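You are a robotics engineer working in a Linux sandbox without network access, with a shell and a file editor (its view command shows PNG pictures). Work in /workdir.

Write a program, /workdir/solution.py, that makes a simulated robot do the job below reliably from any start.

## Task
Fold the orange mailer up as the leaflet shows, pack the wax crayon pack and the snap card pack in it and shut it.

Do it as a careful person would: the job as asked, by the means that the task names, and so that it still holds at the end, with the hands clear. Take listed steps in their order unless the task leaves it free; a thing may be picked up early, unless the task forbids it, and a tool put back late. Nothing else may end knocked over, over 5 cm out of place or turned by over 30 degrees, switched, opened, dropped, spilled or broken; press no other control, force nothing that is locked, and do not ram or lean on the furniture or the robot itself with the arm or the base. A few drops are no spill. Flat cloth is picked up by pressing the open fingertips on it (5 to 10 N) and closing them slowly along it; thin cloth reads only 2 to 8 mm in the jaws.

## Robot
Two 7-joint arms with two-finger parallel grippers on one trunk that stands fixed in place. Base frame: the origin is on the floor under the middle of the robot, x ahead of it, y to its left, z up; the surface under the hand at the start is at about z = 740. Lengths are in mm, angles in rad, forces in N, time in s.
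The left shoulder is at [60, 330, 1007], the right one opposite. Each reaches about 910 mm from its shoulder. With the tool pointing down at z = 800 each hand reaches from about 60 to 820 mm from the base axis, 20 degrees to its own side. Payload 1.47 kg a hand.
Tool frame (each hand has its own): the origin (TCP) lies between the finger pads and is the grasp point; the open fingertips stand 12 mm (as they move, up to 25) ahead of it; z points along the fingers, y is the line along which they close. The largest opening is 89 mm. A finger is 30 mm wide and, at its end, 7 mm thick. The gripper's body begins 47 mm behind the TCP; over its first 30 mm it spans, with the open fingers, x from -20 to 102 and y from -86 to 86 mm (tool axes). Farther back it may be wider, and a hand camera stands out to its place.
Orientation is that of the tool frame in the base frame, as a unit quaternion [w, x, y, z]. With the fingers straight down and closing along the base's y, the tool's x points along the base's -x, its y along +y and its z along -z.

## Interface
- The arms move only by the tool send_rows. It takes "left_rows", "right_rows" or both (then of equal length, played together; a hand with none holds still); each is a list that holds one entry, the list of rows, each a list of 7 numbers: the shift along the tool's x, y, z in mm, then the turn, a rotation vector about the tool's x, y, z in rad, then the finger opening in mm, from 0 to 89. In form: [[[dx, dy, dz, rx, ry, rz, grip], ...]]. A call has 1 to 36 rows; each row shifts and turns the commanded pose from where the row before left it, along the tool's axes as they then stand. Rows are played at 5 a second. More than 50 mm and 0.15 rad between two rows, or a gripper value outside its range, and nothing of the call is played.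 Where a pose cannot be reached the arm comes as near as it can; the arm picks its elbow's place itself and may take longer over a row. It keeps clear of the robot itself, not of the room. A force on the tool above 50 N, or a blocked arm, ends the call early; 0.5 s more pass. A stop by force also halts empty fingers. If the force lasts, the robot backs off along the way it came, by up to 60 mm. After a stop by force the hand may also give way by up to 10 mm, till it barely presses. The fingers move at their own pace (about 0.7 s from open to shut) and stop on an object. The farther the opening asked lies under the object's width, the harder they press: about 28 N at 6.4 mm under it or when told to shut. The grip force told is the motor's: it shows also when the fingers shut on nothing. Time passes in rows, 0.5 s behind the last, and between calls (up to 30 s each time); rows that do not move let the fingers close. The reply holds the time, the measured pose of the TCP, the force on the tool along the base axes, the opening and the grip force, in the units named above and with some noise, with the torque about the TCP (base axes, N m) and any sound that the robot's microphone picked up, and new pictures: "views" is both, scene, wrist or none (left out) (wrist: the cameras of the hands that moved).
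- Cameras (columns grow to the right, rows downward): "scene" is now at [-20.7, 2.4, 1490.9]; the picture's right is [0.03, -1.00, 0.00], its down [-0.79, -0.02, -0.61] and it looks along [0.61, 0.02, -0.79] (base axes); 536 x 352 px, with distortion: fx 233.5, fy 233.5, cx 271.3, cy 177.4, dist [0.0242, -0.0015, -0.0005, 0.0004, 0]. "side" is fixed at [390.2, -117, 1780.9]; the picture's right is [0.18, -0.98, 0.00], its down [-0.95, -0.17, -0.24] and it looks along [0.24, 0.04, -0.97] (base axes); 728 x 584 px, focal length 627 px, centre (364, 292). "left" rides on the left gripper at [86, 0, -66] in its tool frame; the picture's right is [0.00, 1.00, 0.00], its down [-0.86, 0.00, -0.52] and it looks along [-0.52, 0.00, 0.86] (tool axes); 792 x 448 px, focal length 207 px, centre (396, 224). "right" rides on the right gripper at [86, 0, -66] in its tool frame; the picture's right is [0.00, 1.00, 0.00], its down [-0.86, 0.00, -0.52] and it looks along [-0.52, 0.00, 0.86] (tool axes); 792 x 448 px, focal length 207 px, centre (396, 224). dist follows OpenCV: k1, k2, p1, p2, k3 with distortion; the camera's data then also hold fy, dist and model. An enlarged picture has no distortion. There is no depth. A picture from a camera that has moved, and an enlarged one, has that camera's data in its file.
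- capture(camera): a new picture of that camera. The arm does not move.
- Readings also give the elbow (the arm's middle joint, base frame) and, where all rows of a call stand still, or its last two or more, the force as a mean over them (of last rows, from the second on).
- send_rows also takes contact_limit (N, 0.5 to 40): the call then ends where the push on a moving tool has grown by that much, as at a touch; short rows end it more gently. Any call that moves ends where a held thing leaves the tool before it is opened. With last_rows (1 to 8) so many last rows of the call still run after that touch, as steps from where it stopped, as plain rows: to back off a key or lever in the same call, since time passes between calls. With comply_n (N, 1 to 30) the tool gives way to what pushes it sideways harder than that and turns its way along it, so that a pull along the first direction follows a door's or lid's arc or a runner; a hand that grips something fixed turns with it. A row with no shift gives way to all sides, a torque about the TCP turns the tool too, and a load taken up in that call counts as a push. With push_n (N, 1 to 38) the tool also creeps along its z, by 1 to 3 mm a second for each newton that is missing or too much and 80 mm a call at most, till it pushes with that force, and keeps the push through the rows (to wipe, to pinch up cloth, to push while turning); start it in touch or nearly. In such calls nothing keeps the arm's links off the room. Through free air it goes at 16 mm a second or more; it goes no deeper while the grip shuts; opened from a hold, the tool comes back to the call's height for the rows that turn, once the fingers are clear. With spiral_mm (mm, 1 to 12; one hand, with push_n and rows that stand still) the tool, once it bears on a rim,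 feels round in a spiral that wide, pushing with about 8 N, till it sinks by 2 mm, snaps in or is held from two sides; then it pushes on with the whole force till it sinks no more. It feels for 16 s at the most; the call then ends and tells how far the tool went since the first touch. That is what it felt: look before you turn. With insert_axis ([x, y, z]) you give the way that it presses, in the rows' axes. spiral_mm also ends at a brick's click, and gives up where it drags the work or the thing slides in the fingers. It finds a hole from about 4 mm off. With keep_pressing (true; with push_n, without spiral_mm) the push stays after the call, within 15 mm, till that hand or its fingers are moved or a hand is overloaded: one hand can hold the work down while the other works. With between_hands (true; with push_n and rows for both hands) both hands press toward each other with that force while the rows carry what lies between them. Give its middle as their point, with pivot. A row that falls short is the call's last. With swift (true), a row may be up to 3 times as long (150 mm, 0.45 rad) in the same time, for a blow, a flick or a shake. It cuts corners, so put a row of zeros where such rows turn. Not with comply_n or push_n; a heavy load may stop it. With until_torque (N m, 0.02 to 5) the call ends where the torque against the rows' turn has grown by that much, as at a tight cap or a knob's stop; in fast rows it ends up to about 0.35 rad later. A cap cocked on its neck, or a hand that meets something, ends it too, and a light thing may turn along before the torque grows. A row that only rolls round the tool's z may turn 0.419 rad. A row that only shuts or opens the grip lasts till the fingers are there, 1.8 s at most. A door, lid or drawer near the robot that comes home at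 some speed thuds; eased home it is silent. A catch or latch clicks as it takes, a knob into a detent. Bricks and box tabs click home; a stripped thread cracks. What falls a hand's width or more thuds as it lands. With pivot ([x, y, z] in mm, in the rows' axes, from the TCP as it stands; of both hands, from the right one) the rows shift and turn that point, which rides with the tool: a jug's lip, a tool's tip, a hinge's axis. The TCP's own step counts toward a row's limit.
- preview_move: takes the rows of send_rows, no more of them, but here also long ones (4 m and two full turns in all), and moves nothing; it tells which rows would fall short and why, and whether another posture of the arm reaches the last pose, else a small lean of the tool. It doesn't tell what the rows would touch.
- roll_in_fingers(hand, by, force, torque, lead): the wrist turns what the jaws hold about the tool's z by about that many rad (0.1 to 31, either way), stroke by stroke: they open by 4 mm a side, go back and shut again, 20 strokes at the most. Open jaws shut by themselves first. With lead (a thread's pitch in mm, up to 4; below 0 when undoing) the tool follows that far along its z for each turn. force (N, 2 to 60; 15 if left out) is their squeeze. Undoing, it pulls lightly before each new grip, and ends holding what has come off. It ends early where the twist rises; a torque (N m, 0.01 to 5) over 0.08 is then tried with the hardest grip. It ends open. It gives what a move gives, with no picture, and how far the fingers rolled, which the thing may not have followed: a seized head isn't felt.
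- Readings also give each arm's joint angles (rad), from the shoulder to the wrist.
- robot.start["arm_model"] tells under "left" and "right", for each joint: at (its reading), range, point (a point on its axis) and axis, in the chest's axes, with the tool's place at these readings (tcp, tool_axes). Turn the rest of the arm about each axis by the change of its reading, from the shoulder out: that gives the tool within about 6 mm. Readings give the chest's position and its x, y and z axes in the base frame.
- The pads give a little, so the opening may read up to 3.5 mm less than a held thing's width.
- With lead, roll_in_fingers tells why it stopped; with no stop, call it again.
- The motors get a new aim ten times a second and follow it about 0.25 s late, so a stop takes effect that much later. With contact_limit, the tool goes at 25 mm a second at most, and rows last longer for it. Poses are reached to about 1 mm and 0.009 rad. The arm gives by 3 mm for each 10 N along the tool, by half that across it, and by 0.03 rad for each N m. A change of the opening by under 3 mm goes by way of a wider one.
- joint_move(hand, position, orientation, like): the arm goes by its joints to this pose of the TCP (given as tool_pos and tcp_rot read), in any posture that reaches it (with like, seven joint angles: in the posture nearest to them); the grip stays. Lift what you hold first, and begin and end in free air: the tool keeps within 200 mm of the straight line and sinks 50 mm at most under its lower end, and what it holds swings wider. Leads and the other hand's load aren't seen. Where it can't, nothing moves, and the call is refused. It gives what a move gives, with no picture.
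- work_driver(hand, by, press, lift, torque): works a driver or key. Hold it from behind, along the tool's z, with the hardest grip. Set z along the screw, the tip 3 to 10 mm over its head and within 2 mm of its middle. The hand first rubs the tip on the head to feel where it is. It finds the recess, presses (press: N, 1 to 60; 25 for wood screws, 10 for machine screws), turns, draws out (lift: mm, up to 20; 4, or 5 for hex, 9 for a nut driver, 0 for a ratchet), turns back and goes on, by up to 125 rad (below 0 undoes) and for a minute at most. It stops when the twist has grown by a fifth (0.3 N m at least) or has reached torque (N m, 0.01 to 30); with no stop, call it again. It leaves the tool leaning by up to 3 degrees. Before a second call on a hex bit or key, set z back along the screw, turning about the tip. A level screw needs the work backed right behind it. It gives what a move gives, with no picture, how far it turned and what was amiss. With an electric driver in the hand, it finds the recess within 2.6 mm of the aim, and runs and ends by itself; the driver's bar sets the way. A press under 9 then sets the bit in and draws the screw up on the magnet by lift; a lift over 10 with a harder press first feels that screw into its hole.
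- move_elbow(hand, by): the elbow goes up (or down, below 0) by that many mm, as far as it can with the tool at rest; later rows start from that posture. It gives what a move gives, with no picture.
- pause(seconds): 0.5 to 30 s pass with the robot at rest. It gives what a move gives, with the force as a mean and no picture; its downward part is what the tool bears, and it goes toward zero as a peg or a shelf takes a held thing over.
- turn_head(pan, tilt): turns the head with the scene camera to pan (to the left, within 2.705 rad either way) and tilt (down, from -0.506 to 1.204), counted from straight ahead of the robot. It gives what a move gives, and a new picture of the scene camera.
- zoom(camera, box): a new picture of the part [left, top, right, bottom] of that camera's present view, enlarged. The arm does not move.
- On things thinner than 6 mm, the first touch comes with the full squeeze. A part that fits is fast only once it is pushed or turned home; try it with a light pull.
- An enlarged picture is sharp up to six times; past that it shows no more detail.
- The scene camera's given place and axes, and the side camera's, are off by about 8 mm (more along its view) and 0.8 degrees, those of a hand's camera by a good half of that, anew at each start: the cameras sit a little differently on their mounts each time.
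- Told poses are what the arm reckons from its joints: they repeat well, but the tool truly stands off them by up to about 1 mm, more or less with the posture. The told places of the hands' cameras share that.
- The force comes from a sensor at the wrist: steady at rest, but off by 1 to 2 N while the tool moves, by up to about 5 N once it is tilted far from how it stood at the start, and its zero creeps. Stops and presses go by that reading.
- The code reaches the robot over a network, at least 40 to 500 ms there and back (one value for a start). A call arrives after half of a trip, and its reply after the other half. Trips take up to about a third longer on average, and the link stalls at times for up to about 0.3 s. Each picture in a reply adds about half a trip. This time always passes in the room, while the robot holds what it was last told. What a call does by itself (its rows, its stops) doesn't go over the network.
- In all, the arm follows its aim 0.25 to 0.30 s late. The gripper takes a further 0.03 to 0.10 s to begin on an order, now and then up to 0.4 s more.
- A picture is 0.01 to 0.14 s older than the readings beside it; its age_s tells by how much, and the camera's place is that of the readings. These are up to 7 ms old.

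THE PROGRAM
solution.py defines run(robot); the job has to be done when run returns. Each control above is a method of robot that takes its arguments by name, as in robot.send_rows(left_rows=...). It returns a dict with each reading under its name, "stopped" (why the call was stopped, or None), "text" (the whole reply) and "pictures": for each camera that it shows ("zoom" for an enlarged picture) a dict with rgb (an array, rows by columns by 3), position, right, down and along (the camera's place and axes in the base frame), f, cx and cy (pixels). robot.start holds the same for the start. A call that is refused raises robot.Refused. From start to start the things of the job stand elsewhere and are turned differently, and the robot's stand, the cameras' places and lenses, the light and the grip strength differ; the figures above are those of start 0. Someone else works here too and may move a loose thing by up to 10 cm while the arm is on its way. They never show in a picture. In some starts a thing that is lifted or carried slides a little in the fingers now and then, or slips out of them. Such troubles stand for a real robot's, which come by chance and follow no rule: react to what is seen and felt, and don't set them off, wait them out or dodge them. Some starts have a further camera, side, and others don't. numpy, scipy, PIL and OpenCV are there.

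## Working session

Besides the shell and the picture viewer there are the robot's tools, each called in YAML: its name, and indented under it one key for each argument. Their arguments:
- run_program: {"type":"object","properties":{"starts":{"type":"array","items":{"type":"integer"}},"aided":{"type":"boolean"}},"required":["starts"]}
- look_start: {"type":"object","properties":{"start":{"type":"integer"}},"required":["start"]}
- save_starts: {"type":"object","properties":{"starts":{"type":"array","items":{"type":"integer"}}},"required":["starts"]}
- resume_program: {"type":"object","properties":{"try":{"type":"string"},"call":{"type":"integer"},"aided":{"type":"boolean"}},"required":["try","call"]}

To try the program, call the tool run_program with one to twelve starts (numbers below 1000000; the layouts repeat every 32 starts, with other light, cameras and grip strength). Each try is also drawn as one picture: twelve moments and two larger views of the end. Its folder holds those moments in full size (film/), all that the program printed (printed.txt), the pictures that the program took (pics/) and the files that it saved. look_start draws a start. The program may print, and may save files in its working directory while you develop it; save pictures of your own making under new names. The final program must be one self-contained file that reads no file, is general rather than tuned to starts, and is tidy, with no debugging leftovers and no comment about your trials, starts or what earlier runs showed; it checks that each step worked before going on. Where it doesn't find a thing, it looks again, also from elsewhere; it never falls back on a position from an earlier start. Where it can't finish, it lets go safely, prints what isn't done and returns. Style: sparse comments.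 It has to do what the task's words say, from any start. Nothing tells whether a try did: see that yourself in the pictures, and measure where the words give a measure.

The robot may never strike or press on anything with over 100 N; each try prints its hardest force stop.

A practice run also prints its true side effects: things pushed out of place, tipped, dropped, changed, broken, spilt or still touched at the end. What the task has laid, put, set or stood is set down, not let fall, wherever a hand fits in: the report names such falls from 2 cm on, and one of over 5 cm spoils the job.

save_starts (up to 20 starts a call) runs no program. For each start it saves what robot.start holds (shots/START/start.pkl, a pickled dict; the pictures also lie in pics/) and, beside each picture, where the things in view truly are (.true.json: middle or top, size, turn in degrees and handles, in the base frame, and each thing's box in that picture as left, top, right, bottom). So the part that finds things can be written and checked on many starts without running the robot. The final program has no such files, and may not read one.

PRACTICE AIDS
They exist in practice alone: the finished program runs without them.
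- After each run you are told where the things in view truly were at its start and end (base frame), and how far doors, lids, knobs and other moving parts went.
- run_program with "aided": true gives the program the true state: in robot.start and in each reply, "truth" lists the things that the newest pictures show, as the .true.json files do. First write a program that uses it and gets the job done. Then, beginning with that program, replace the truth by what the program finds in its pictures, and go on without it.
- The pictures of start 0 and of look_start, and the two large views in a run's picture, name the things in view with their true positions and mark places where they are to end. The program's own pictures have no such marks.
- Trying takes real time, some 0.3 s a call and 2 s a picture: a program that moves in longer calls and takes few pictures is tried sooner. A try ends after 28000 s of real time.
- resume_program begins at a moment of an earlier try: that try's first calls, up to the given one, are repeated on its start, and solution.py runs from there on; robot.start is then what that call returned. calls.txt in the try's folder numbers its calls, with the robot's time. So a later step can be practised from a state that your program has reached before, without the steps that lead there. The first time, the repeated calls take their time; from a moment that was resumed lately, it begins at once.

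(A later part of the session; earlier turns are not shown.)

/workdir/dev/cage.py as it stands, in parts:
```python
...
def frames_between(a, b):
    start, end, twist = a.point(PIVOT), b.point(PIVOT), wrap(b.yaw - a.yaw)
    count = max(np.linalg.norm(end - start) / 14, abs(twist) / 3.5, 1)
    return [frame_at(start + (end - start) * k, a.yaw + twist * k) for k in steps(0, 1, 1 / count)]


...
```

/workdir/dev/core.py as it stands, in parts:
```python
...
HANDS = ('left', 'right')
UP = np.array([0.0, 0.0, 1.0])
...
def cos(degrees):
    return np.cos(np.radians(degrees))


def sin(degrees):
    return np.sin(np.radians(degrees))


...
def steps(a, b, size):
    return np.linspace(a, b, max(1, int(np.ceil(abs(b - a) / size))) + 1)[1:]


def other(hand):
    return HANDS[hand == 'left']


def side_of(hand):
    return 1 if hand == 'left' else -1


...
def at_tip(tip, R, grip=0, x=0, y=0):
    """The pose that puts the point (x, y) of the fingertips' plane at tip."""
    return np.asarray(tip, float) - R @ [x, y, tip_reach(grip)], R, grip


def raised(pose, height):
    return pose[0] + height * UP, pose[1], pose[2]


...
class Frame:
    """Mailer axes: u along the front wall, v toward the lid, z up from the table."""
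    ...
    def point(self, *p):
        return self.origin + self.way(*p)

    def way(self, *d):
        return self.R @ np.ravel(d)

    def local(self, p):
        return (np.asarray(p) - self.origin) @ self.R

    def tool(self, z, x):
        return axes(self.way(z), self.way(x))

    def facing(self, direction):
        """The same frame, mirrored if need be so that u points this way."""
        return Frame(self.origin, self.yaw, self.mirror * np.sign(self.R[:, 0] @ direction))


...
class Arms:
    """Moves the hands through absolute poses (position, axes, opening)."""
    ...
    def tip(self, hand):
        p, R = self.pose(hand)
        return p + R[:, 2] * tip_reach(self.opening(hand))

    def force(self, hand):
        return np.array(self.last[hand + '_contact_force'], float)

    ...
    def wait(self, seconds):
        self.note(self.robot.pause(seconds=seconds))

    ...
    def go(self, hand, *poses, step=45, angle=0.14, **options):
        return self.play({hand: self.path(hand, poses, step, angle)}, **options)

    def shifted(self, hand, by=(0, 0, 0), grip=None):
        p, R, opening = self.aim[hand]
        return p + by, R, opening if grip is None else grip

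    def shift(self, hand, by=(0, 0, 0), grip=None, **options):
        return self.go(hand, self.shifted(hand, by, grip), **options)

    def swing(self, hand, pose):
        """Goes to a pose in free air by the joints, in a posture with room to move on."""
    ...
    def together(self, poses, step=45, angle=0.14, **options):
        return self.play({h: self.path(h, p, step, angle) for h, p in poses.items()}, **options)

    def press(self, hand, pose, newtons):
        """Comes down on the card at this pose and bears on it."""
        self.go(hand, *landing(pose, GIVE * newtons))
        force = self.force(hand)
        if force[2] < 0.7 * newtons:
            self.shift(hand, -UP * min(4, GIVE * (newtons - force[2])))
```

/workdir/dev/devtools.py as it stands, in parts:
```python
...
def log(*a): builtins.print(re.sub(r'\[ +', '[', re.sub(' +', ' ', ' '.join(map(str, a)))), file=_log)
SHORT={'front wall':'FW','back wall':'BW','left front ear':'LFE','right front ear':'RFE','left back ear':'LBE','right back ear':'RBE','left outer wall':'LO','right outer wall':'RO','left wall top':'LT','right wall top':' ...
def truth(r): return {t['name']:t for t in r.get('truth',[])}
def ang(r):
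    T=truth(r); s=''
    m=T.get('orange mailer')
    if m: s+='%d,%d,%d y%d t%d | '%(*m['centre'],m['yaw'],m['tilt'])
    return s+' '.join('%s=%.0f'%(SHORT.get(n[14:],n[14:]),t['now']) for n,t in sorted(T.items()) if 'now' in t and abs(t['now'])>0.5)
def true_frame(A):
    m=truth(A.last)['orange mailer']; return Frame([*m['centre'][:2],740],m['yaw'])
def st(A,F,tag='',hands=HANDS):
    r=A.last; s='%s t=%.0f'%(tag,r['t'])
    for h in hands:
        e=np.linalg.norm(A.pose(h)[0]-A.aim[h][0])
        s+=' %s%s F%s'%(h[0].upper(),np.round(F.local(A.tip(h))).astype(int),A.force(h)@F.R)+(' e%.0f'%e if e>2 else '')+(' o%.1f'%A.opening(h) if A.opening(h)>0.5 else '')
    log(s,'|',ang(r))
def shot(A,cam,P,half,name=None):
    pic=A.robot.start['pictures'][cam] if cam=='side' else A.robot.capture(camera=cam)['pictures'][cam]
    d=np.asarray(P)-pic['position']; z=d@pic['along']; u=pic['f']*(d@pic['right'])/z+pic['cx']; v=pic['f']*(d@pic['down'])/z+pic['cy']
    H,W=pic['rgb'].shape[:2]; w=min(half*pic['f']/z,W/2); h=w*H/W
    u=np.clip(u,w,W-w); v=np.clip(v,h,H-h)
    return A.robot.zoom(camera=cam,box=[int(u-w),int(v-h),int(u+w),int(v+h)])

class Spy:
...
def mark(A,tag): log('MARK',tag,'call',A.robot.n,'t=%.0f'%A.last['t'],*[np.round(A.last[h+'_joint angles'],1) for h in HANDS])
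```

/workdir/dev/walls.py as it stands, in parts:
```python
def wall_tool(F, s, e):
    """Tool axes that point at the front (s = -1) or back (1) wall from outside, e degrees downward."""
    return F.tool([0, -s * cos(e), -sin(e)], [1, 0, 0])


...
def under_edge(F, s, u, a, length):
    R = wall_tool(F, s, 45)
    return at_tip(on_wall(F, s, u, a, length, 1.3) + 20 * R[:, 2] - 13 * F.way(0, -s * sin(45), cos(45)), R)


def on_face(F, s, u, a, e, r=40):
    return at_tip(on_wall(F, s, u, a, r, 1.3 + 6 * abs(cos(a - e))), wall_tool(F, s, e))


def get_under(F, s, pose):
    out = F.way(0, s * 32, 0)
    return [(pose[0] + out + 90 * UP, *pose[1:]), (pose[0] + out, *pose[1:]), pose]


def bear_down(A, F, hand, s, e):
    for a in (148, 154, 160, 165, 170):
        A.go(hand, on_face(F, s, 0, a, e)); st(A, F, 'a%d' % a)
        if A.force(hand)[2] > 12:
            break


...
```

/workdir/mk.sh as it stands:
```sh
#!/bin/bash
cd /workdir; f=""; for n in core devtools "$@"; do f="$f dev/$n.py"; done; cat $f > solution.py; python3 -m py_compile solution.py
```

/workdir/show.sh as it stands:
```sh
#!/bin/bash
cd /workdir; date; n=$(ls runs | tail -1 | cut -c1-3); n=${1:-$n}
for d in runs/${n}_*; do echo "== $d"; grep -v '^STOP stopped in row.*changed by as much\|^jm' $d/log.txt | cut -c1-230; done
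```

```bash
cd /workdir; python3 - <<'E'
s=open('dev/walls.py').read()
s=s[:s.index('def bear_down')]+'''def crease_wall(A, F, hand, s, u, e):
    """Presses a wall far over and keeps it there, so that it springs back to about upright."""
    for a in (150, 157, 163, 168, 173):
        A.go(hand, on_face(F, s, u, a, e)); st(A, F, 'a%d' % a)
        if np.linalg.norm(A.force(hand)) > 19:
            break
    if s > 0: shot(A, 'scene', F.point(0, 0, 50), 250)
    A.wait(12); st(A, F, 'held')
    A.go(hand, *[on_face(F, s, u, a, np.interp(a, (90, 135), (min(e, 45), e))) for a in steps(160, 72, 11)],
         at_tip(F.point(u, s * 125, 40), wall_tool(F, s, min(e, 45)))); st(A, F, 'let go')


def fold_front(A, F, front, back, lane):
    R = wall_tool(F, 1, 45)
    A.swing(back, at_tip(F.point(-40, 100, 110), R))
    approach = get_under(F, -1, under_edge(F, -1, lane, -3, 62))
    A.swing(front, raised(approach[0], 40)); mark(A, 'swung')
    A.press(back, at_tip(F.point(-40, 22, 6.7), R), 22); st(A, F, 'hold')
    A.go(front, *approach, *[under_edge(F, -1, lane, a, 62) for a in steps(-3, 62, 8)]); st(A, F, 'a60')
    A.go(front, under_edge(F, -1, lane, 48, 62), under_edge(F, -1, lane, 35, 62),
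         *[at_tip(F.point(u, -132, 13), wall_tool(F, -1, 45)) for u in (lane, -32)]); st(A, F, 'shifted')
    A.go(front, *[under_edge(F, -1, -32, a, 62) for a in steps(26, 60, 9)],
         *[on_face(F, -1, -32, a, np.interp(a, (90, 135), (45, 55))) for a in steps(60, 135, 9)]); st(A, F, 'a135')
    crease_wall(A, F, front, -1, -32, 55)
    A.together({front: [A.shifted(front, F.way(0, -40, 120))], back: [A.shifted(back, 10 * UP), A.shifted(back, F.way(0, 110, 110))]})
    st(A, F, 'front done'); mark(A, 'front')


def fold_back(A, F, front, back, lane):
    R = F.tool(-UP, [0, -1, 0])
    length = 166 + 0.35 * (lane + 97)
    A.go(back, get_under(F, 1, under_edge(F, 1, lane, -2, length))[0])
    A.swing(front, at_tip(F.point(-20, -25, 130), R))
    A.press(front, at_tip(F.point(-20, -25, 2.5), R), 24); st(A, F, 'hold')
    A.go(back, *get_under(F, 1, under_edge(F, 1, lane, -2, length))); st(A, F, 'under')
    A.go(back, *[under_edge(F, 1, lane, a, length) for a in steps(-2, 60, 7)]); st(A, F, 'b60')
    A.go(back, *[on_face(F, 1, lane, a, 45, length - 22) for a in steps(60, 95, 9)]); st(A, F, 'b95')
    low = wall_tool(F, 1, 30)
    A.go(back, *[on_face(F, 1, lane, a, 45, length - 22) for a in steps(95, 45, 12)], at_tip(F.point(lane, 215, 70), low)); st(A, F, 'off')
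    A.go(back, at_tip(F.point(lane, 185, 32), low), at_tip(F.point(-20, 165, 28), low)); st(A, F, 'low')
    A.go(back, on_face(F, 1, -20, 70, 30), step=15); st(A, F, 'b70')
    A.go(back, *[on_face(F, 1, -20, a, np.interp(a, (70, 135), (30, 36))) for a in steps(70, 135, 9)]); st(A, F, 'b135')
    crease_wall(A, F, back, 1, -20, 36)
    A.go(back, at_tip(F.point(-20, 215, 35), low), at_tip(F.point(-20, 270, 90), low))
    A.go(front, A.shifted(front, 10 * UP), A.shifted(front, 170 * UP)); st(A, F, 'done')
    shot(A, 'scene', F.point(0, 0, 50), 250)


def fold_walls(A, F, front, back, brink):
    fold_front(A, F, front, back, brink - 25)
    fold_back(A, F, front, back, brink - 25)
'''
open('dev/walls.py','w').write(s)
E
cat > dev/e13.py <<'E'

def run(robot):
    A = Arms(Spy(robot)); t0 = time.time(); F = true_frame(A); edge = 348
    back, front = 'right', 'left'
    F = F.facing([1, 0, 0])
    for h in HANDS: A.aim[h] = (*A.aim[h][:2], 0)
    fold_walls(A, F, front, back, edge - F.origin[0])
    mark(A, 'walls')
    log(time.time() - t0)
E
./mk.sh cage walls e13; head -8 runs/022_start0/calls.txt | cut -c1-150
```

```text
1 3.9 s joint_move
2 8.5 s joint_move
3 11.2 s send_rows
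4 12.9 s send_rows
5 21.0 s send_rows
6 22.7 s send_rows
7 27.4 s joint_move
8 29.7 s joint_move
```

resume_program:
  try: "022_start0"
  call: 6
  aided: true

```text
start 0: the program ran to its end; ended at 114 s after 31 calls; force stops 0; side effects: none; picture: runs/023_start0/film.png
truly, at the start (base frame, mm): orange mailer middle [547.0, 40.0, 741.0], turned -108.0 degrees; wax crayon pack middle [614.0, 295.0, 749.0], turned 163.0 degrees; orange mailer inside top [551.0, 39.0, 743.0], turned -108.0 degrees; snap card pack middle [696.0, -403.0, 749.0], turned 177.0 degrees; orange mailer right inner wall middle [486.0, -144.0, 741.0], turned to 0.0 degrees (shut 90.0, open 0.0); orange mailer right wall top middle [497.0, -112.0, 741.0], turned to 0.0 degrees (shut 90.0, open 0.0); orange mailer right outer wall middle [508.0, -79.0, 741.0], turned to -0.0 degrees (shut 90.0, open 0.0); orange mailer right front ear middle [429.0, -42.0, 741.0], turned to -0.0 degrees (shut 90.0, open 0.0); orange mailer right back ear middle [593.0, -96.0, 741.0], turned to 0.0 degrees (shut 90.0, open 0.0); orange mailer left front ear middle [501.0, 176.0, 741.0], turned to -0.0 degrees (shut 90.0, open 0.0); orange mailer front wall middle [464.0, 68.0, 741.0], turned to 0.0 degrees (shut 90.0, open 0.0); orange mailer left outer wall middle [586.0, 159.0, 741.0], turned to -0.0 degrees (shut 90.0, open 0.0); orange mailer left wall top middle [597.0, 192.0, 741.0], turned to 0.0 degrees (shut 90.0, open 0.0); orange mailer right lid wing middle [680.0, -115.0, 741.0], turned to 0.0 degrees (shut 90.0, open 0.0); orange mailer left inner wall middle [608.0, 224.0, 741.0], turned to 0.0 degrees (shut 90.0, open 0.0); orange mailer back wall middle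 [631.0, 12.0, 741.0], turned to -0.0 degrees (shut 90.0, open 0.0)
truly, at the end (base frame, mm): orange mailer middle [426.0, 40.0, 741.0], turned -178.0 degrees; wax crayon pack middle [614.0, 295.0, 749.0], turned 163.0 degrees; orange mailer inside top [426.0, 36.0, 743.0], turned -178.0 degrees; snap card pack middle [696.0, -403.0, 749.0], turned 177.0 degrees; orange mailer tuck flap middle [431.0, -138.0, 893.0], turned to 1.0 degrees (shut 90.0, open 0.0); orange mailer front wall middle [424.0, 95.0, 773.0], turned to 92.0 degrees (shut 90.0, open 0.0); orange mailer lid middle [429.0, -75.0, 838.0], turned to -33.4 degrees (shut 90.0, open 0.0); orange mailer back wall middle [428.0, -25.0, 772.0], turned to 74.2 degrees (shut 90.0, open 0.0); orange mailer right front ear middle [313.0, 105.0, 772.0], turned to -30.8 degrees (shut 90.0, open 0.0); orange mailer right lid wing middle [324.0, -78.0, 839.0], turned to 1.2 degrees (shut 90.0, open 0.0); orange mailer right back ear middle [313.0, -28.0, 770.0], turned to -1.0 degrees (shut 90.0, open 0.0); orange mailer left front ear middle [535.0, 111.0, 772.0], turned to -30.8 degrees (shut 90.0, open 0.0); orange mailer left lid wing middle [534.0, -73.0, 838.0], turned to 0.0 degrees (shut 90.0, open 0.0); orange mailer right outer wall middle [301.0, 36.0, 741.0], turned to -0.8 degrees (shut 90.0, open 0.0); orange mailer left back ear middle [543.0, -22.0, 770.0], turned to -1.0 degrees (shut 90.0, open 0.0); orange mailer right wall top middle [266.0, 36.0, 741.0], turned to 0.0 degrees (shut 90.0, open 0.0)
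truly, parts that move: orange mailer right inner wall turns from 90 (shut) to 0 (open) degrees: 0 at the start, 0 to 0 on the way, 0 at the end; orange mailer right wall top turns from 90 (shut) to 0 (open) degrees: 0 at the start, 0 to 0 on the way, 0 at the end; orange mailer right outer wall turns from 90 (shut) to 0 (open) degrees: -0 at the start, -0.9 to -0 on the way, -0.8 at the end; orange mailer right front ear turns from 90 (shut) to 0 (open) degrees: -0 at the start, -56.6 to 4.8 on the way, -30.8 at the end; orange mailer right back ear turns from 90 (shut) to 0 (open) degrees: 0 at the start, -4.2 to 0.2 on the way, -1 at the end; orange mailer left front ear turns from 90 (shut) to 0 (open) degrees: -0 at the start, -56.6 to 0.1 on the way, -30.8 at the end; orange mailer front wall turns from 90 (shut) to 0 (open) degrees: 0 at the start, 0 to 154.3 on the way, 92 at the end; orange mailer left outer wall turns from 90 (shut) to 0 (open) degrees: -0 at the start, -0 to -0 on the way, -0 at the end
```

```bash
cd /workdir; ./show.sh
```

```text
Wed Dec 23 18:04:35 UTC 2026
== runs/023_start0
MARK swung call 2 t=30 [0.3 -0.4 -0.3 2.9 0.9 0.9 -0.7] [0.6 -0.1 -0.2 2.6 1.2 0.7 -0.6]
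hold t=33 L[-98 -146 104] F[0.2 0.6 0.6] R[-39 21 7] F[-6.4 4.4 22.4] e10 | 422,41,741 y-179 t0 | RO=-1
a60 t=37 L[-99 -84 31] F[1.2 -3.5 -0.9] e2 R[-39 21 7] F[-5.6 4.3 22.2] e10 | 422,41,741 y-179 t0 | FW=63 RFE=5 RO=-1
shifted t=39 L[-32 -132 13] F[0.3 0.4 0.9] R[-38 21 7] F[-5.3 3.5 21.7] e10 | 422,41,741 y-179 t0 | FW=29 RFE=1 RO=-1
a135 t=42 L[-32 -32 32] F[0.7 -2.9 1.8] R[-38 20 7] F[-5.2 4.6 22.5] e10 | 423,41,741 y-179 t0 | FW=134 RFE=1 RO=-1
a150 t=43 L[-32 -27 27] F[-3.6 -9.1 12.2] e6 R[-38 20 7] F[-4.5 3.9 21.1] e10 | 423,41,741 y-179 t0 | FW=141 LFE=-11 RFE=-11 RO=-1
a157 t=44 L[-32 -25 25] F[-4.5 -10. 14. ] e7 R[-37 21 7] F[-4.1 4. 21. ] e10 | 423,41,741 y-179 t0 | FW=146 LFE=-23 RFE=-23 RO=-1
a163 t=46 L[-31 -24 23] F[-4.7 -10.3 17.9] e8 R[-37 21 7] F[-3.7 4. 20.8] e10 | 423,41,741 y-179 t0 | FW=149 LFE=-33 RFE=-33 RO=-1
held t=58 L[-31 -21 20] F[-0.7 -5.4 9.6] e5 R[-37 21 7] F[-2.8 4.1 20.5] e10 | 424,41,741 y-179 t0 | FW=154 LFE=-57 RFE=-57 RO=-1
let go t=62 L[-32 -125 39] F[0.2 0.2 0.8] R[-37 21 7] F[-2.5 3.6 19.6] e10 | 424,41,741 y-179 t0 | FW=92 LFE=-31 RFE=-31 RO=-1
front done t=64 L[-31 -165 160] F[0.2 0.6 0.1] R[-41 133 106] F[-0.1 0.1 -0.2] | 423,40,742 y-179 t0 | FW=92 LFE=-31 RFE=-31 RO=-1
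MARK front call 12 t=64 [0.3 -0.3 -0.4 2.6 0.8 1. -0.6] [0.5 -0.1 -0.2 2.6 1.2 0.8 -0.7]
hold t=75 L[-19 -24 3] F[-6.3 -5.4 24.2] e11 R[-98 249 61] F[-0.4 0.2 -0.1] | 424,39,741 y-179 t0 | FW=92 LFE=-31 RFE=-31 RO=-1
under t=78 L[-18 -24 3] F[-5.4 -4.5 23.4] e11 R[-98 218 -29] F[-0.3 0.3 -0.1] | 424,39,741 y-179 t0 | FW=92 LFE=-31 RFE=-31 RO=-1
b60 t=80 L[-18 -24 3] F[-3.9 -3. 22.6] e11 R[-99 136 121] F[0.2 1.3 -1.1] | 425,39,741 y-179 t0 | BW=55 FW=92 LFE=-31 lid=9 RFE=-31 RW=4 RO=-1
b95 t=82 L[-17 -23 3] F[-4. -2.8 21.8] e12 R[-99 50 145] F[0.1 1.5 -0.4] | 425,39,741 y-179 t0 | BW=90 FW=92 LFE=-31 lid=8 RFE=-31 RW=2 RO=-1
off t=84 L[-17 -23 3] F[-3.7 -2.9 22.3] e12 R[-98 216 70] F[-0. 0.1 0. ] | 425,38,741 y-179 t0 | BW=37 FW=92 LFE=-31 lid=1 RFE=-31 RW=1 RO=-1 TF=1
low t=86 L[-17 -23 3] F[-3.5 -2.6 22. ] e12 R[-20 164 28] F[-0.3 0.3 0.2] | 425,38,741 y-179 t0 | BW=37 FW=92 LFE=-31 lid=1 RFE=-31 RW=1 RO=-1 TF=1
b70 t=88 L[-17 -23 3] F[-3. -2.6 21.5] e12 R[-20 77 37] F[0.5 2.3 -0.2] | 426,38,741 y-179 t0 | BW=70 FW=92 LFE=-31 RFE=-31 RW=1 RO=-1 TF=1
b135 t=91 L[-16 -23 3] F[-1.8 -5.2 21.8] e12 R[-19 37 34] F[-4.4 13.3 10.5] e7 | 426,39,741 y-179 t0 | BW=123 FW=92 LFE=-31 lid=-41 RFE=-31 RW=1 RO=-1 TF=1
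a150 t=92 L[-16 -24 3] F[-1.5 -5.7 21.8] e12 R[-19 30 29] F[-5.1 12.6 13.4] e7 | 427,39,741 y-179 t0 | BW=136 FW=92 LBE=-2 LFE=-31 lid=-62 RBE=-2 RFE=-31 RW=1 RO=-1 TF=1
held t=106 L[-15 -25 3] F[0.5 -7. 21.7] e12 R[-18 28 29] F[-3. 9.6 11.3] e6 | 427,40,741 y-179 t0 | BW=137 FW=92 LBE=-4 LFE=-31 lid=-64 RBE=-4 RFE=-31 RW=1 RO=-1 TF=1
let go t=109 L[-15 -25 3] F[0.2 -6.5 21.8] e12 R[-21 125 40] F[-0.5 -0.1 -0.5] | 428,40,741 y-179 t0 | BW=75 FW=92 LFE=-31 lid=-33 RBE=-1 RFE=-31 RW=1 RO=-1 TF=1
done t=113 L[-21 -26 161] F[-0. 0.1 0.1] R[-20 270 90] F[-0.3 -0. -0.4] | 426,40,741 y-178 t0 | BW=74 FW=92 LBE=-1 LFE=-31 lid=-33 RBE=-1 RFE=-31 RW=1 RO=-1 TF=1
MARK walls call 31 t=113 [0.6 -0.1 0. 2.3 0. 1. 2.2] [0.2 0.2 -0.5 2.5 1.1 1.3 -1.1]
206.97590112686157
```

```bash
cd /workdir; python3 - <<'E'
s=open('dev/walls.py').read()
a=s.index("    for a in (150, 157, 163, 168, 173):"); b=s.index("    A.go(hand, *[on_face(F, s, u, a, np.interp(a, (90, 135), (min(e, 45), e)))")
s=s[:a]+'''    aim = 152
    for _ in range(5):
        A.go(hand, on_face(F, s, u, aim, e))
        A.wait(1.5)
        _, v, z = F.local(A.tip(hand))
        reached = np.degrees(np.arctan2(z - 1.3, s * v - 57)) + 1.9 + 8.6 * abs(cos(150 - e))
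        st(A, F, 'aim %.0f reached %.0f' % (aim, reached), [hand])
        aim = min(aim + np.clip(151.5 - reached, -6, 8), 175)
'''+s[b:]
open('dev/walls.py','w').write(s)
E
cat > dev/sides.py <<'E'

def carry(A, hand, F, goal):
    """Slides the mailer to the goal by its front wall."""
    F = F.facing([1, 0, 0])
    R = F.tool(-UP, [1, 0, 0])
    hold = at_tip(F.point(-30, -57, 38), R)
    A.go(hand, (hold[0] + 80 * UP, R, 34), (hold[0], R, 34), hold); st(A, F, 'pinch', [hand])
    place, tool = F.local(hold[0]), F.R.T @ R
    frames = [Frame(G.origin, G.yaw, F.mirror) for G in frames_between(F, goal)][1::2] + [Frame(goal.origin, goal.yaw, F.mirror)]
    A.go(hand, *[(G.point(place), G.R @ tool, 0) for G in frames]); st(A, frames[-1], 'carried', [hand])
    A.go(hand, A.shifted(hand, grip=34), A.shifted(hand, 110 * UP, 34))


def side_tool(F, e):
    """Tool axes that point at the side wall at +u from outside, e degrees downward."""
    return F.tool([-cos(e), 0, -sin(e)], [0, -1, 0])


def hold_floor(A, F, hand):
    R = F.tool([sin(15), 0, -cos(15)], [-1, 0, 0])
    spot = at_tip(F.point(-35, 0, 6.4), R)
    A.shift(hand, grip=0)
    A.swing(hand, raised(spot, 130))
    A.press(hand, spot, 22); st(A, F, 'hold')


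def on_ear(F, t, a, z=22):
    """The finger against the front (t = -1) or back (1) ear when that is folded by a degrees."""
    if a <= 90:
        d = np.interp(a, (0, 90), (36, 48))
        u, v = 90.3 + d * cos(a) + 1.3 * sin(a), 57 - d * sin(a) + 1.3 * cos(a) + 15 + 16 * min(0, sin(a))
    else:
        d = np.interp(a, (90, 150), (18, 36))
        u, v = 90.3 + d * cos(a) + 1.3 * sin(a), 57 - d * sin(a) + 1.3 * cos(a) - 15
    return at_tip(F.point(u + 3.4, t * v, z), side_tool(F, 35))


def fold_ears(A, F, hand):
    R = side_tool(F, 35)
    A.shift(hand, grip=0)
    A.swing(hand, at_tip(F.point(200, -120, 120), R))
    for t in (-1, 1):
        A.go(hand, at_tip(F.point(185, t * 112, 24), R), at_tip(F.point(128, t * 112, 22), R)); st(A, F, 'behind', [hand])
        A.go(hand, *[on_ear(F, t, a) for a in steps(-15, 90, 12)]); st(A, F, 'e90', [hand])
        A.go(hand, *[on_ear(F, t, a) for a in steps(90, 162, 12)]); st(A, F, 'e160', [hand])
        A.wait(3)
        A.go(hand, *[on_ear(F, t, a) for a in steps(162, 90, 24)], at_tip(F.point(170, t * 24, 24), R)); st(A, F, 'off', [hand])


def under_side(F, v, a):
    R = side_tool(F, 45)
    rim = F.point(93 + 133 * cos(a) + 1.3 * sin(a), v, 1.3 + 133 * sin(a) - 1.3 * cos(a))
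    return at_tip(rim + 20 * R[:, 2] - 13 * F.way(-sin(45), 0, cos(45)), R)


def inner_finger(F, u, v, z, e, grip):
    """The pose that puts the inner finger's tip, on its gripping side, at this point."""
    R = side_tool(F, e)
    return at_tip(F.point(u, v, z) - grip / 2 * F.way(-sin(e), 0, cos(e)), R, grip)


def roll_side(A, F, hand, brink):
    lane = brink - 24
    start = under_side(F, lane, -3)
    out = F.way(32, 0, 0)
    A.go(hand, (start[0] + out + 70 * UP, *start[1:]), (start[0] + out, *start[1:]), start); st(A, F, 'under', [hand])
    A.go(hand, *[under_side(F, lane, a) for a in steps(-3, 58, 7)]); st(A, F, 's58', [hand])
    A.go(hand, *[inner_finger(F, 93 + 115 * cos(a) + 6 * sin(a), np.interp(a, (58, 88), (lane, 0)), 1.3 + 115 * sin(a) - 6 * cos(a), 45, 0) for a in steps(58, 88, 6)]); st(A, F, 's88', [hand])
    A.go(hand, inner_finger(F, 102, 0, 116, 45, 30), inner_finger(F, 100, 0, 116, 45, 62)); st(A, F, 'open', [hand])
    for b in steps(0, 90, 15):
        hinge = np.array([93 - 7 * sin(min(b, 90)), 64.3 + 7 * cos(min(b, 90))])
        u, z = hinge + 45 * np.array([-sin(b), cos(b)]) + np.interp(b, (0, 60), (6, 1.5)) * np.array([cos(b), sin(b)])
        A.go(hand, inner_finger(F, u, 0, z, np.interp(b, (0, 90), (45, 62)), 62)); st(A, F, 'b%d' % b, [hand])
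    shot(A, 'scene', F.point(0, 0, 50), 250)
    for e, grip in ((68, 58), (75, 54), (82, 50), (90, 46), (90, 38), (90, 30), (90, 22), (90, 14), (90, 0)):
        R = side_tool(F, e)
        A.go(hand, at_tip(F.point(96 if grip else 89.5, 0, np.interp(e, (62, 90), (36, 28))) + grip / 2 * F.way(-sin(e), 0, cos(e)), R, grip)); st(A, F, 'g%d' % grip, [hand])
    shot(A, 'scene', F.point(0, 0, 50), 250)
    A.go(hand, A.shifted(hand, grip=30), A.shifted(hand, 120 * UP, 30)); st(A, F, 'off', [hand])
E
cat > dev/e13.py <<'E'

def run(robot):
    A = Arms(Spy(robot)); t0 = time.time(); F = true_frame(A); edge = 348
    back, front = 'right', 'left'
    F = F.facing([1, 0, 0])
    for h in HANDS: A.aim[h] = (*A.aim[h][:2], 0)
    fold_walls(A, F, front, back, edge - F.origin[0])
    mark(A, 'walls')
    A.shift(back, [0, -60, 100])
    carry(A, front, true_frame(A), Frame([edge + 15, 0, 740], -90))
    mark(A, 'carried')
    F = true_frame(A).facing([0, -1, 0])
    hold_floor(A, F, 'left')
    fold_ears(A, F, 'right')
    mark(A, 'ears')
    roll_side(A, F, 'right', edge - F.origin[0])
    log(time.time() - t0)
E
./mk.sh cage walls sides e13
```

```text
(no output)
```

resume_program:
  try: "022_start0"
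  call: 6
  aided: true

```text
start 0: the program crashed; ended at 137 s after 52 calls; force stops 0; side effects: gift mailer is still touched; picture: runs/024_start0/film.png
truly, at the start (base frame, mm): orange mailer middle [547.0, 40.0, 741.0], turned -108.0 degrees; wax crayon pack middle [614.0, 295.0, 749.0], turned 163.0 degrees; orange mailer inside top [551.0, 39.0, 743.0], turned -108.0 degrees; snap card pack middle [696.0, -403.0, 749.0], turned 177.0 degrees; orange mailer right inner wall middle [486.0, -144.0, 741.0], turned to 0.0 degrees (shut 90.0, open 0.0); orange mailer right wall top middle [497.0, -112.0, 741.0], turned to 0.0 degrees (shut 90.0, open 0.0); orange mailer right outer wall middle [508.0, -79.0, 741.0], turned to -0.0 degrees (shut 90.0, open 0.0); orange mailer right front ear middle [429.0, -42.0, 741.0], turned to -0.0 degrees (shut 90.0, open 0.0); orange mailer right back ear middle [593.0, -96.0, 741.0], turned to 0.0 degrees (shut 90.0, open 0.0); orange mailer left front ear middle [501.0, 176.0, 741.0], turned to -0.0 degrees (shut 90.0, open 0.0); orange mailer front wall middle [464.0, 68.0, 741.0], turned to 0.0 degrees (shut 90.0, open 0.0); orange mailer left outer wall middle [586.0, 159.0, 741.0], turned to -0.0 degrees (shut 90.0, open 0.0); orange mailer left wall top middle [597.0, 192.0, 741.0], turned to 0.0 degrees (shut 90.0, open 0.0); orange mailer right lid wing middle [680.0, -115.0, 741.0], turned to 0.0 degrees (shut 90.0, open 0.0); orange mailer left inner wall middle [608.0, 224.0, 741.0], turned to 0.0 degrees (shut 90.0, open 0.0); orange mailer back wall middle [631.0, 12.0, 741.0], turned to -0.0 degrees (shut 90.0, open 0.0)
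truly, at the end (base frame, mm): orange mailer middle [363.0, -1.0, 741.0], turned -90.0 degrees; wax crayon pack middle [614.0, 295.0, 749.0], turned 163.0 degrees; orange mailer inside top [367.0, -1.0, 743.0], turned -90.0 degrees; snap card pack middle [696.0, -403.0, 749.0], turned 177.0 degrees; orange mailer front wall middle [307.0, -1.0, 773.0], turned to 89.8 degrees (shut 90.0, open 0.0); orange mailer back wall middle [426.0, -1.0, 773.0], turned to 78.3 degrees (shut 90.0, open 0.0); orange mailer left outer wall middle [363.0, 124.0, 741.0], turned to 0.0 degrees (shut 90.0, open 0.0); orange mailer left front ear middle [296.0, 112.0, 772.0], turned to -25.2 degrees (shut 90.0, open 0.0); orange mailer left back ear middle [431.0, 114.0, 770.0], turned to -13.1 degrees (shut 90.0, open 0.0); orange mailer left wall top middle [363.0, 159.0, 742.0], turned to 0.0 degrees (shut 90.0, open 0.0); orange mailer lid middle [476.0, -1.0, 837.0], turned to -40.7 degrees (shut 90.0, open 0.0); orange mailer left lid wing middle [476.0, 105.0, 837.0], turned to 0.0 degrees (shut 90.0, open 0.0); orange mailer left inner wall middle [363.0, 194.0, 742.0], turned to 0.0 degrees (shut 90.0, open 0.0); orange mailer right front ear middle [296.0, -113.0, 772.0], turned to -25.2 degrees (shut 90.0, open 0.0); orange mailer right outer wall middle [363.0, -126.0, 742.0], turned to 0.1 degrees (shut 90.0, open 0.0); orange mailer right back ear middle [431.0, -115.0, 770.0], turned to -13.1 degrees (shut 90.0, open 0.0)
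truly, parts that move: orange mailer right inner wall turns from 90 (shut) to 0 (open) degrees: 0 at the start, 0 to 0 on the way, 0 at the end; orange mailer right wall top turns from 90 (shut) to 0 (open) degrees: 0 at the start, 0 to 0 on the way, 0 at the end; orange mailer right outer wall turns from 90 (shut) to 0 (open) degrees: -0 at the start, -0.9 to 0.1 on the way, 0.1 at the end; orange mailer right front ear turns from 90 (shut) to 0 (open) degrees: -0 at the start, -48.3 to 4.1 on the way, -25.2 at the end; orange mailer right back ear turns from 90 (shut) to 0 (open) degrees: 0 at the start, -27.9 to 0.2 on the way, -13.1 at the end; orange mailer left front ear turns from 90 (shut) to 0 (open) degrees: -0 at the start, -48.3 to 0.1 on the way, -25.2 at the end; orange mailer front wall turns from 90 (shut) to 0 (open) degrees: 0 at the start, 0 to 151.9 on the way, 89.8 at the end; orange mailer left outer wall turns from 90 (shut) to 0 (open) degrees: -0 at the start, -0 to -0 on the way, 0 at the end
Traceback (most recent call last):
  File "solution.py", line 506, in run
    fold_ears(A, F, 'right')
    ~~~~~~~~~^^^^^^^^^^^^^^^
  File "solution.py", line 454, in fold_ears
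    A.swing(hand, at_tip(F.point(200, -120, 120), R))
    ~~~~~~~^^^^^^^^^^^^^^^^^^^^^^^^^^^^^^^^^^^^^^^^^^
  File "solution.py", line 219, in swing
    self.note(self.robot.joint_move(hand=hand, position=[*map(float, p)], orientation=[w, x, y, z],
              ~~~~~~~~~~~~~~~~~~~~~^^^^^^^^^^^^^^^^^^^^^^^^^^^^^^^^^^^^^^^^^^^^^^^^^^^^^^^^^^^^^^^^
  File "solution.py", line 264, in call
    self.n+=1; r=getattr(self.r,name)(**k)
                 ~~~~~~~~~~~~~~~~~~~~^^^^^
Refused: it found no way there; nothing moved
```

```bash
cd /workdir; ./show.sh | grep -v '^b[0-9][0-9] t=.*L\[\|^under.*L\[\|^low\|^shifted\|^a60\|^a135'
```

```text
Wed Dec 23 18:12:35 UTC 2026
== runs/024_start0
MARK swung call 2 t=30 [0.3 -0.4 -0.3 2.9 0.9 0.9 -0.7] [0.6 -0.1 -0.2 2.6 1.2 0.7 -0.6]
hold t=33 L[-98 -146 103] F[0.5 0.7 0.4] R[-39 21 7] F[-8. 4.7 22.9] e10 | 421,41,741 y-179 t0 | RO=-1
aim 152 reached 145 t=46 L[-32 -25 26] F[-2.3 -6.8 10.5] e5 | 423,41,741 y-179 t0 | FW=145 LFE=-23 RFE=-23 RO=-1
aim 158 reached 149 t=49 L[-31 -24 24] F[-3.7 -7.9 13.2] e6 | 424,41,741 y-179 t0 | FW=148 LFE=-30 RFE=-30 RO=-1
aim 161 reached 152 t=53 L[-31 -22 22] F[-2. -7.1 11.8] e6 | 424,40,741 y-179 t0 | FW=151 LFE=-44 RFE=-44 RO=-1
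aim 161 reached 153 t=56 L[-30 -22 22] F[-1.2 -6.2 10.5] e5 | 424,40,741 y-179 t0 | FW=152 LFE=-48 RFE=-48 RO=-1
aim 160 reached 152 t=60 L[-30 -22 22] F[-0.7 -4.3 9.5] e4 | 424,40,741 y-179 t0 | FW=152 LFE=-48 RFE=-48 RO=-1
let go t=63 L[-32 -125 40] F[0.2 0.4 0.4] R[-37 21 7] F[-2.8 4.1 20.1] e11 | 424,40,741 y-179 t0 | FW=90 LFE=-25 RFE=-25 RO=-1
front done t=66 L[-32 -166 160] F[0.3 0.2 0.6] R[-39 131 108] F[-0.2 0.2 -0.2] | 422,40,742 y-179 t0 | FW=90 LFE=-25 RFE=-25 RO=-1
MARK front call 18 t=66 [0.3 -0.3 -0.4 2.6 0.8 1. -0.6] [0.5 -0.1 -0.2 2.6 1.2 0.8 -0.7]
hold t=75 L[-19 -24 3] F[-6.9 -5.4 24.1] e11 R[-98 249 61] F[-0.1 -0. 0. ] | 423,39,741 y-179 t0 | FW=90 LFE=-25 RFE=-25 RO=-1
off t=84 L[-17 -23 3] F[-4.2 -3.2 23.2] e12 R[-98 216 69] F[-0.6 0.3 -0.4] | 425,38,741 y-179 t0 | BW=38 FW=90 LFE=-25 lid=1 RFE=-25 RW=1 RO=-1 TF=1
b135 t=91 L[-16 -24 3] F[-1.2 -4.6 21.1] e12 R[-20 36 34] F[-3.4 12.9 10.2] e7 | 426,39,741 y-179 t0 | BW=124 FW=90 LFE=-25 lid=-43 RFE=-25 RW=1 RO=-1 TF=1
aim 152 reached 143 t=94 R[-19 28 28] F[-3.6 12.3 12.7] e6 | 427,40,741 y-179 t0 | BW=138 FW=90 LBE=-7 LFE=-25 lid=-66 RBE=-7 RFE=-25 RW=1 RO=-1 TF=1
aim 160 reached 147 t=98 R[-19 25 26] F[-3.6 12.5 16.6] e8 | 427,40,741 y-179 t0 | BW=143 FW=90 LBE=-18 LFE=-25 lid=-72 RBE=-18 RFE=-25 RW=1 RO=-1 TF=1
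aim 164 reached 151 t=101 R[-19 24 24] F[-4. 12. 17.5] e8 | 427,40,741 y-179 t0 | BW=146 FW=90 LBE=-26 LFE=-25 lid=-76 RBE=-26 RFE=-25 RW=1 RO=-1 TF=1
aim 165 reached 151 t=105 R[-19 23 24] F[-4.2 11.1 17.7] e8 | 428,41,741 y-179 t0 | BW=147 FW=90 LBE=-28 LFE=-25 lid=-77 RBE=-28 RFE=-25 RW=1 RO=-1 TF=1
aim 165 reached 152 t=108 R[-19 23 24] F[-3.9 11. 17.8] e8 | 428,41,741 y-179 t0 | BW=147 FW=90 LBE=-28 LFE=-25 lid=-77 RBE=-28 RFE=-25 RW=1 RO=-1 TF=1
let go t=111 L[-14 -25 3] F[1. -6.9 21. ] e12 R[-21 124 40] F[-0.3 -0.1 -0.1] | 428,40,741 y-179 t0 | BW=81 FW=90 LFE=-25 lid=-41 RBE=-13 RFE=-25 RW=1 RO=-1 TF=1
done t=115 L[-20 -25 161] F[0. -0.1 0.5] R[-20 270 90] F[-0.5 0.2 -0.3] | 426,39,741 y-179 t0 | BW=80 FW=90 LBE=-13 LFE=-25 lid=-41 RBE=-13 RFE=-25 RW=1 RO=-1 TF=1
MARK walls call 43 t=115 [0.5 -0.1 0.2 2.3 0. 1. 2.2] [0.2 0.2 -0.5 2.5 1.1 1.3 -1.1]
pinch t=122 L[-30 -57 39] F[0.2 0.3 0.5] o2.9 | 426,40,742 y-179 t0 | BW=80 FW=90 LFE=-25 lid=-41 RBE=-13 RFE=-25 RW=1 RO=-1 TF=1
carried t=126 L[-31 -57 39] F[-0.4 0.1 0.7] o2.9 | 363,0,742 y-90 t0 | BW=79 FW=90 LBE=-13 LFE=-25 lid=-41 RBE=-13 RFE=-25 RW=1
MARK carried call 47 t=128 [0.8 -0. 0.2 2.3 0. 0.9 2.5] [0.1 -0. -0.6 2.4 0.8 1.5 -0.9]
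hold t=135 L[-35 1 7] F[-4.9 -6.2 24.8] e10 R[290 42 189] F[0.2 -0.6 0. ] | 363,0,741 y-90 t0 | BW=78 FW=90 LBE=-13 LFE=-25 lid=-41 RBE=-13 RFE=-25
```

```bash
cd /workdir; sed -n '22,26p' runs/024_start0/calls.txt; python3 - <<'E'
s=open('dev/walls.py').read()
s=s.replace("def crease_wall(A, F, hand, s, u, e):","def crease_wall(A, F, hand, s, u, e, depth):").replace("    aim = 152\n","    aim = depth + 4\n").replace("np.clip(151.5 - reached, -6, 8), 175)","np.clip(depth - reached, -6, 8), 178)")
s=s.replace("crease_wall(A, F, front, -1, -32, 55)","crease_wall(A, F, front, -1, -32, 55, 150.5)").replace("crease_wall(A, F, back, 1, -20, 36)","crease_wall(A, F, back, 1, -20, 36, 157)")
import re
s=re.sub(r"; st\(A, F, '(a60|shifted|a135|under|b60|b95|off|low|b70|b135)'\)","",s)
s=s.replace("    shot(A, 'scene', F.point(0, 0, 50), 250)\n","")
open('dev/walls.py','w').write(s)
E
cat > dev/e13.py <<'E'

def run(robot):
    A = Arms(Spy(robot)); t0 = time.time(); F = true_frame(A); edge = 348
    back, front = 'right', 'left'
    F = F.facing([1, 0, 0])
    for h in HANDS: A.aim[h] = (*A.aim[h][:2], 0)
    fold_back(A, F, front, back, edge - F.origin[0] - 25)
    mark(A, 'walls')
    A.shift(back, [0, -60, 100])
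    carry(A, front, true_frame(A), Frame([455, 0, 740], -90))
    mark(A, 'carried')
    for h in HANDS[::-1]:
        F = true_frame(A).facing([0, side_of(h), 0])
        hold_floor(A, F, other(h))
        fold_ears(A, F, h)
        A.together({h: [A.shifted(h, F.way(40, 0, 110))], other(h): [A.shifted(other(h), 10 * UP), A.shifted(other(h), F.way(-20, 0, 130)), A.shifted(other(h), F.way(-150, 0, 150))]})
        st(A, F, 'ears'); mark(A, 'ears')
    shot(A, 'scene', F.point(0, 0, 50), 250)
    log(time.time() - t0)
E
./mk.sh cage walls sides e13
```

```text
22 59.8 s pause
23 62.9 s send_rows
24 65.5 s send_rows
25 67.2 s send_rows
26 71.5 s joint_move
```

resume_program:
  try: "024_start0"
  call: 24
  aided: true

```text
start 0: the program ran to its end; ended at 209 s after 61 calls; force stops 0; side effects: none; picture: runs/025_start0/film.png
truly, at the start (base frame, mm): orange mailer middle [547.0, 40.0, 741.0], turned -108.0 degrees; wax crayon pack middle [614.0, 295.0, 749.0], turned 163.0 degrees; orange mailer inside top [551.0, 39.0, 743.0], turned -108.0 degrees; snap card pack middle [696.0, -403.0, 749.0], turned 177.0 degrees; orange mailer right inner wall middle [486.0, -144.0, 741.0], turned to 0.0 degrees (shut 90.0, open 0.0); orange mailer right wall top middle [497.0, -112.0, 741.0], turned to 0.0 degrees (shut 90.0, open 0.0); orange mailer right outer wall middle [508.0, -79.0, 741.0], turned to -0.0 degrees (shut 90.0, open 0.0); orange mailer right front ear middle [429.0, -42.0, 741.0], turned to -0.0 degrees (shut 90.0, open 0.0); orange mailer right back ear middle [593.0, -96.0, 741.0], turned to 0.0 degrees (shut 90.0, open 0.0); orange mailer left front ear middle [501.0, 176.0, 741.0], turned to -0.0 degrees (shut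 90.0, open 0.0); orange mailer front wall middle [464.0, 68.0, 741.0], turned to 0.0 degrees (shut 90.0, open 0.0); orange mailer left outer wall middle [586.0, 159.0, 741.0], turned to -0.0 degrees (shut 90.0, open 0.0); orange mailer left wall top middle [597.0, 192.0, 741.0], turned to 0.0 degrees (shut 90.0, open 0.0); orange mailer right lid wing middle [680.0, -115.0, 741.0], turned to 0.0 degrees (shut 90.0, open 0.0); orange mailer left inner wall middle [608.0, 224.0, 741.0], turned to 0.0 degrees (shut 90.0, open 0.0); orange mailer back wall middle [631.0, 12.0, 741.0], turned to -0.0 degrees (shut 90.0, open 0.0)
truly, at the end (base frame, mm): orange mailer middle [459.0, 2.0, 741.0], turned -90.0 degrees; wax crayon pack middle [614.0, 295.0, 749.0], turned 163.0 degrees; orange mailer inside top [463.0, 2.0, 743.0], turned -90.0 degrees; snap card pack middle [696.0, -403.0, 749.0], turned 177.0 degrees; orange mailer left inner wall middle [460.0, 196.0, 742.0], turned to -0.0 degrees (shut 90.0, open 0.0); orange mailer left wall top middle [459.0, 162.0, 742.0], turned to 0.0 degrees (shut 90.0, open 0.0); orange mailer left lid wing middle [576.0, 107.0, 831.0], turned to 0.0 degrees (shut 90.0, open 0.0); orange mailer right lid wing middle [575.0, -103.0, 832.0], turned to 1.1 degrees (shut 90.0, open 0.0); orange mailer right inner wall middle [458.0, -192.0, 742.0], turned to -0.0 degrees (shut 90.0, open 0.0); orange mailer right wall top middle [458.0, -158.0, 742.0], turned to 0.0 degrees (shut 90.0, open 0.0); orange mailer right back ear middle [497.0, -89.0, 776.0], turned to 88.2 degrees (shut 90.0, open 0.0); orange mailer right front ear middle [422.0, -87.0, 776.0], turned to 90.7 degrees (shut 90.0, open 0.0); orange mailer left back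 ear middle [497.0, 93.0, 776.0], turned to 87.3 degrees (shut 90.0, open 0.0); orange mailer left outer wall middle [459.0, 127.0, 742.0], turned to 0.0 degrees (shut 90.0, open 0.0); orange mailer right outer wall middle [458.0, -123.0, 742.0], turned to 0.1 degrees (shut 90.0, open 0.0); orange mailer left front ear middle [422.0, 91.0, 776.0], turned to 92.6 degrees (shut 90.0, open 0.0)
truly, parts that move: orange mailer right inner wall turns from 90 (shut) to 0 (open) degrees: 0 at the start, 0 to 0 on the way, -0 at the end; orange mailer right wall top turns from 90 (shut) to 0 (open) degrees: 0 at the start, 0 to 0 on the way, 0 at the end; orange mailer right outer wall turns from 90 (shut) to 0 (open) degrees: -0 at the start, -0.9 to 0.4 on the way, 0.1 at the end; orange mailer right front ear turns from 90 (shut) to 0 (open) degrees: -0 at the start, -48.3 to 158.2 on the way, 90.7 at the end; orange mailer right back ear turns from 90 (shut) to 0 (open) degrees: 0 at the start, -68 to 154.3 on the way, 88.2 at the end; orange mailer left front ear turns from 90 (shut) to 0 (open) degrees: -0 at the start, -48.3 to 161.5 on the way, 92.6 at the end; orange mailer front wall turns from 90 (shut) to 0 (open) degrees: 0 at the start, 0 to 151.9 on the way, 80 at the end; orange mailer left outer wall turns from 90 (shut) to 0 (open) degrees: -0 at the start, -0 to 0.1 on the way, 0 at the end
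```

```bash
cd /workdir; ./show.sh
```

```text
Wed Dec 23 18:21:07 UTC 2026
== runs/025_start0
hold t=75 L[-19 -24 3] F[-7. -5.5 24.1] e11 R[-100 249 60] F[-0.3 0.1 -0.1] | 424,39,741 y-179 t0 | FW=90 LFE=-25 RFE=-25 RO=-1
aim 161 reached 147 t=95 R[-19 26 25] F[-4.5 13.7 17.3] e9 | 427,40,741 y-179 t0 | BW=144 FW=90 LBE=-19 LFE=-25 lid=-73 RBE=-19 RFE=-25 RW=1 RO=-1
aim 169 reached 153 t=99 R[-18 24 22] F[-5.2 13.6 20.2] e10 | 428,41,741 y-179 t0 | BW=149 FW=90 LBE=-36 LFE=-25 lid=-80 RBE=-36 RFE=-25 RW=1 RO=-1
aim 173 reached 161 t=102 R[-18 21 18] F[-3.2 9.8 15.6] e7 | 428,41,741 y-179 t0 | BW=158 FW=90 LBE=-67 LFE=-25 lid=-89 RBE=-67 RFE=-25 RW=1 RO=-1
aim 169 reached 160 t=106 R[-18 21 18] F[-1.4 7.4 11.3] e5 | 428,41,741 y-179 t0 | BW=158 FW=90 LBE=-68 LFE=-25 lid=-89 RBE=-68 RFE=-25 RW=1 RO=-1
aim 166 reached 159 t=109 R[-18 22 19] F[-0.5 6.4 8.1] e4 | 428,41,741 y-179 t0 | BW=157 FW=90 LBE=-66 LFE=-25 lid=-88 RBE=-66 RFE=-25 RW=1 RO=-1
let go t=112 L[-14 -25 3] F[0.6 -6.6 20.7] e13 R[-22 125 39] F[-0.6 -0. -0.5] e2 | 428,40,741 y-179 t0 | BW=87 FW=90 LFE=-25 lid=-47 RBE=-37 RFE=-25 RW=1 RO=-1
done t=116 L[-21 -25 161] F[0.2 0. -0.1] R[-21 271 88] F[-0.4 0.2 -0.4] e2 | 426,40,741 y-178 t0 | BW=86 FW=90 LBE=-37 LFE=-25 lid=-47 RBE=-37 RFE=-25 RW=1 RO=-1
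MARK walls call 23 t=116 [0.5 -0.1 0.2 2.3 0. 1. 2.2] [0.2 0.2 -0.5 2.5 1.1 1.3 -1.1]
pinch t=122 L[-30 -57 38] F[0.2 0.2 0.5] o2.9 | 427,41,742 y-178 t0 | BW=86 FW=90 LFE=-25 lid=-47 RBE=-37 RFE=-25 RW=1 RO=-1
carried t=126 L[-30 -57 38] F[-0.4 -0.2 0.1] o2.9 | 455,1,742 y-90 t0 | BW=84 FW=90 LBE=-37 LFE=-25 lid=-47 RBE=-37 RFE=-25 RW=1
MARK carried call 27 t=128 [0.8 0.1 0. 2. -0. 1. 2.4] [0.1 -0. -0.6 2.4 0.8 1.5 -0.9]
hold t=134 L[-34 1 6] F[-2.5 -6.5 20.5] e10 R[293 -50 189] F[0.3 -0.5 -0.2] e2 | 456,1,741 y-90 t0 | BW=84 FW=90 LBE=-37 LFE=-25 lid=-47 RBE=-37 RFE=-25
behind t=143 R[128 -112 22] F[0.5 -0.5 -0.2] | 456,1,741 y-90 t0 | BW=84 FW=90 LBE=-37 LFE=-25 lid=-47 RFE=-25
e90 t=146 R[95 -23 23] F[1.1 -1. -0.5] | 457,1,741 y-90 t0 | BW=84 FW=92 LBE=-37 LFE=-25 lid=-47 RBE=-37 RFE=88
e160 t=148 R[60 -29 23] F[1.1 0.2 0. ] | 457,1,741 y-90 t0 | BW=84 FW=83 LBE=-37 LFE=-25 lid=-47 RBE=-37 RFE=158
off t=154 R[170 -24 25] F[0.5 -0.3 -0.2] | 457,1,741 y-90 t0 | BW=84 FW=81 LBE=-37 LFE=-25 lid=-47 RBE=-37 RFE=91
behind t=156 R[128 113 22] F[0.3 -0.5 0.1] | 457,1,741 y-90 t0 | BW=84 FW=81 LBE=-37 LFE=-25 lid=-47 RBE=-37 RW=1
e90 t=158 R[96 24 23] F[0.9 -0. -0.5] | 457,1,741 y-90 t0 | BW=86 FW=81 LBE=-37 LFE=-25 RBE=87 RFE=91 RW=1
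e160 t=160 R[60 30 23] F[0.8 -1.4 -0.4] | 457,1,741 y-90 t0 | BW=80 FW=81 LBE=-37 LFE=-25 RBE=154 RFE=91 RW=1
off t=167 R[169 24 24] F[0.5 -0.1 0. ] | 457,1,741 y-90 t0 | BW=80 FW=81 LBE=-36 LFE=-25 lid=-47 RBE=88 RFE=91
ears t=169 L[-185 0 146] F[0.6 -0.1 -0.4] R[209 24 134] F[0.6 -0.6 -0.1] | 457,1,741 y-90 t0 | LBE=-36 LFE=-25 RBE=88 RFE=91 RW=1
MARK ears call 43 t=169 [0.4 -0.1 -0.2 2.4 0.3 0.8 1.6] [0. 0.2 -0.2 2.3 1.1 1.2 2.3]
hold t=177 L[186 -2 147] F[-0.2 -0. 0.4] R[-34 2 6] F[-4.7 -6.5 19.1] e10 | 458,2,741 y-90 t0 | BW=80 FW=81 lid=-47 RBE=88 RFE=91 RW=1
behind t=182 L[127 -113 22] F[-1.1 0.4 0.7] | 458,2,741 y-90 t0 | BW=80 FW=81 LFE=-25 lid=-47 RBE=88 RFE=91 RW=1
e90 t=185 L[95 -24 23] F[1.1 0. 0.7] | 459,2,741 y-90 t0 | BW=80 FW=92 LBE=-36 LFE=90 lid=-47 RBE=88 RFE=91
e160 t=187 L[59 -30 22] F[-0.5 0.6 0.9] | 459,2,741 y-90 t0 | BW=80 FW=81 LBE=-36 LFE=162 lid=-47 RBE=88 RFE=91
off t=192 L[170 -24 25] F[-0.8 0.3 1. ] | 459,2,741 y-90 t0 | BW=80 FW=80 LBE=-36 LFE=93 lid=-47 RBE=88 RFE=91
behind t=194 L[129 112 22] F[-0.7 0.3 0.8] | 459,2,741 y-90 t0 | BW=80 FW=80 LBE=-36 lid=-47 RBE=88 RFE=91
e90 t=197 L[95 24 23] F[0.2 0.7 0.1] | 459,2,741 y-90 t0 | BW=88 FW=80 LBE=90 LFE=93 RBE=88 RFE=91
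e160 t=200 L[59 29 23] F[-0.8 -0.5 0.7] | 459,2,741 y-90 t0 | BW=79 FW=80 LBE=152 LFE=93 RBE=88 RFE=91
off t=205 L[170 24 24] F[-0.5 0.5 0.5] | 459,2,741 y-90 t0 | BW=78 FW=80 LBE=87 LFE=93 lid=-47 RBE=88 RFE=91
ears t=208 L[210 24 134] F[-0.6 0.2 0.5] R[-185 0 146] F[0. 0. -0.2] | 459,2,741 y-90 t0 | LBE=87 LFE=93 RBE=88 RFE=91 RW=1
MARK ears call 59 t=208 [-0. 0.2 -0.2 2.3 1. 1.2 2.3] [0.3 -0.1 -0. 2.4 0.3 0.9 1.6]
328.8086643218994
```

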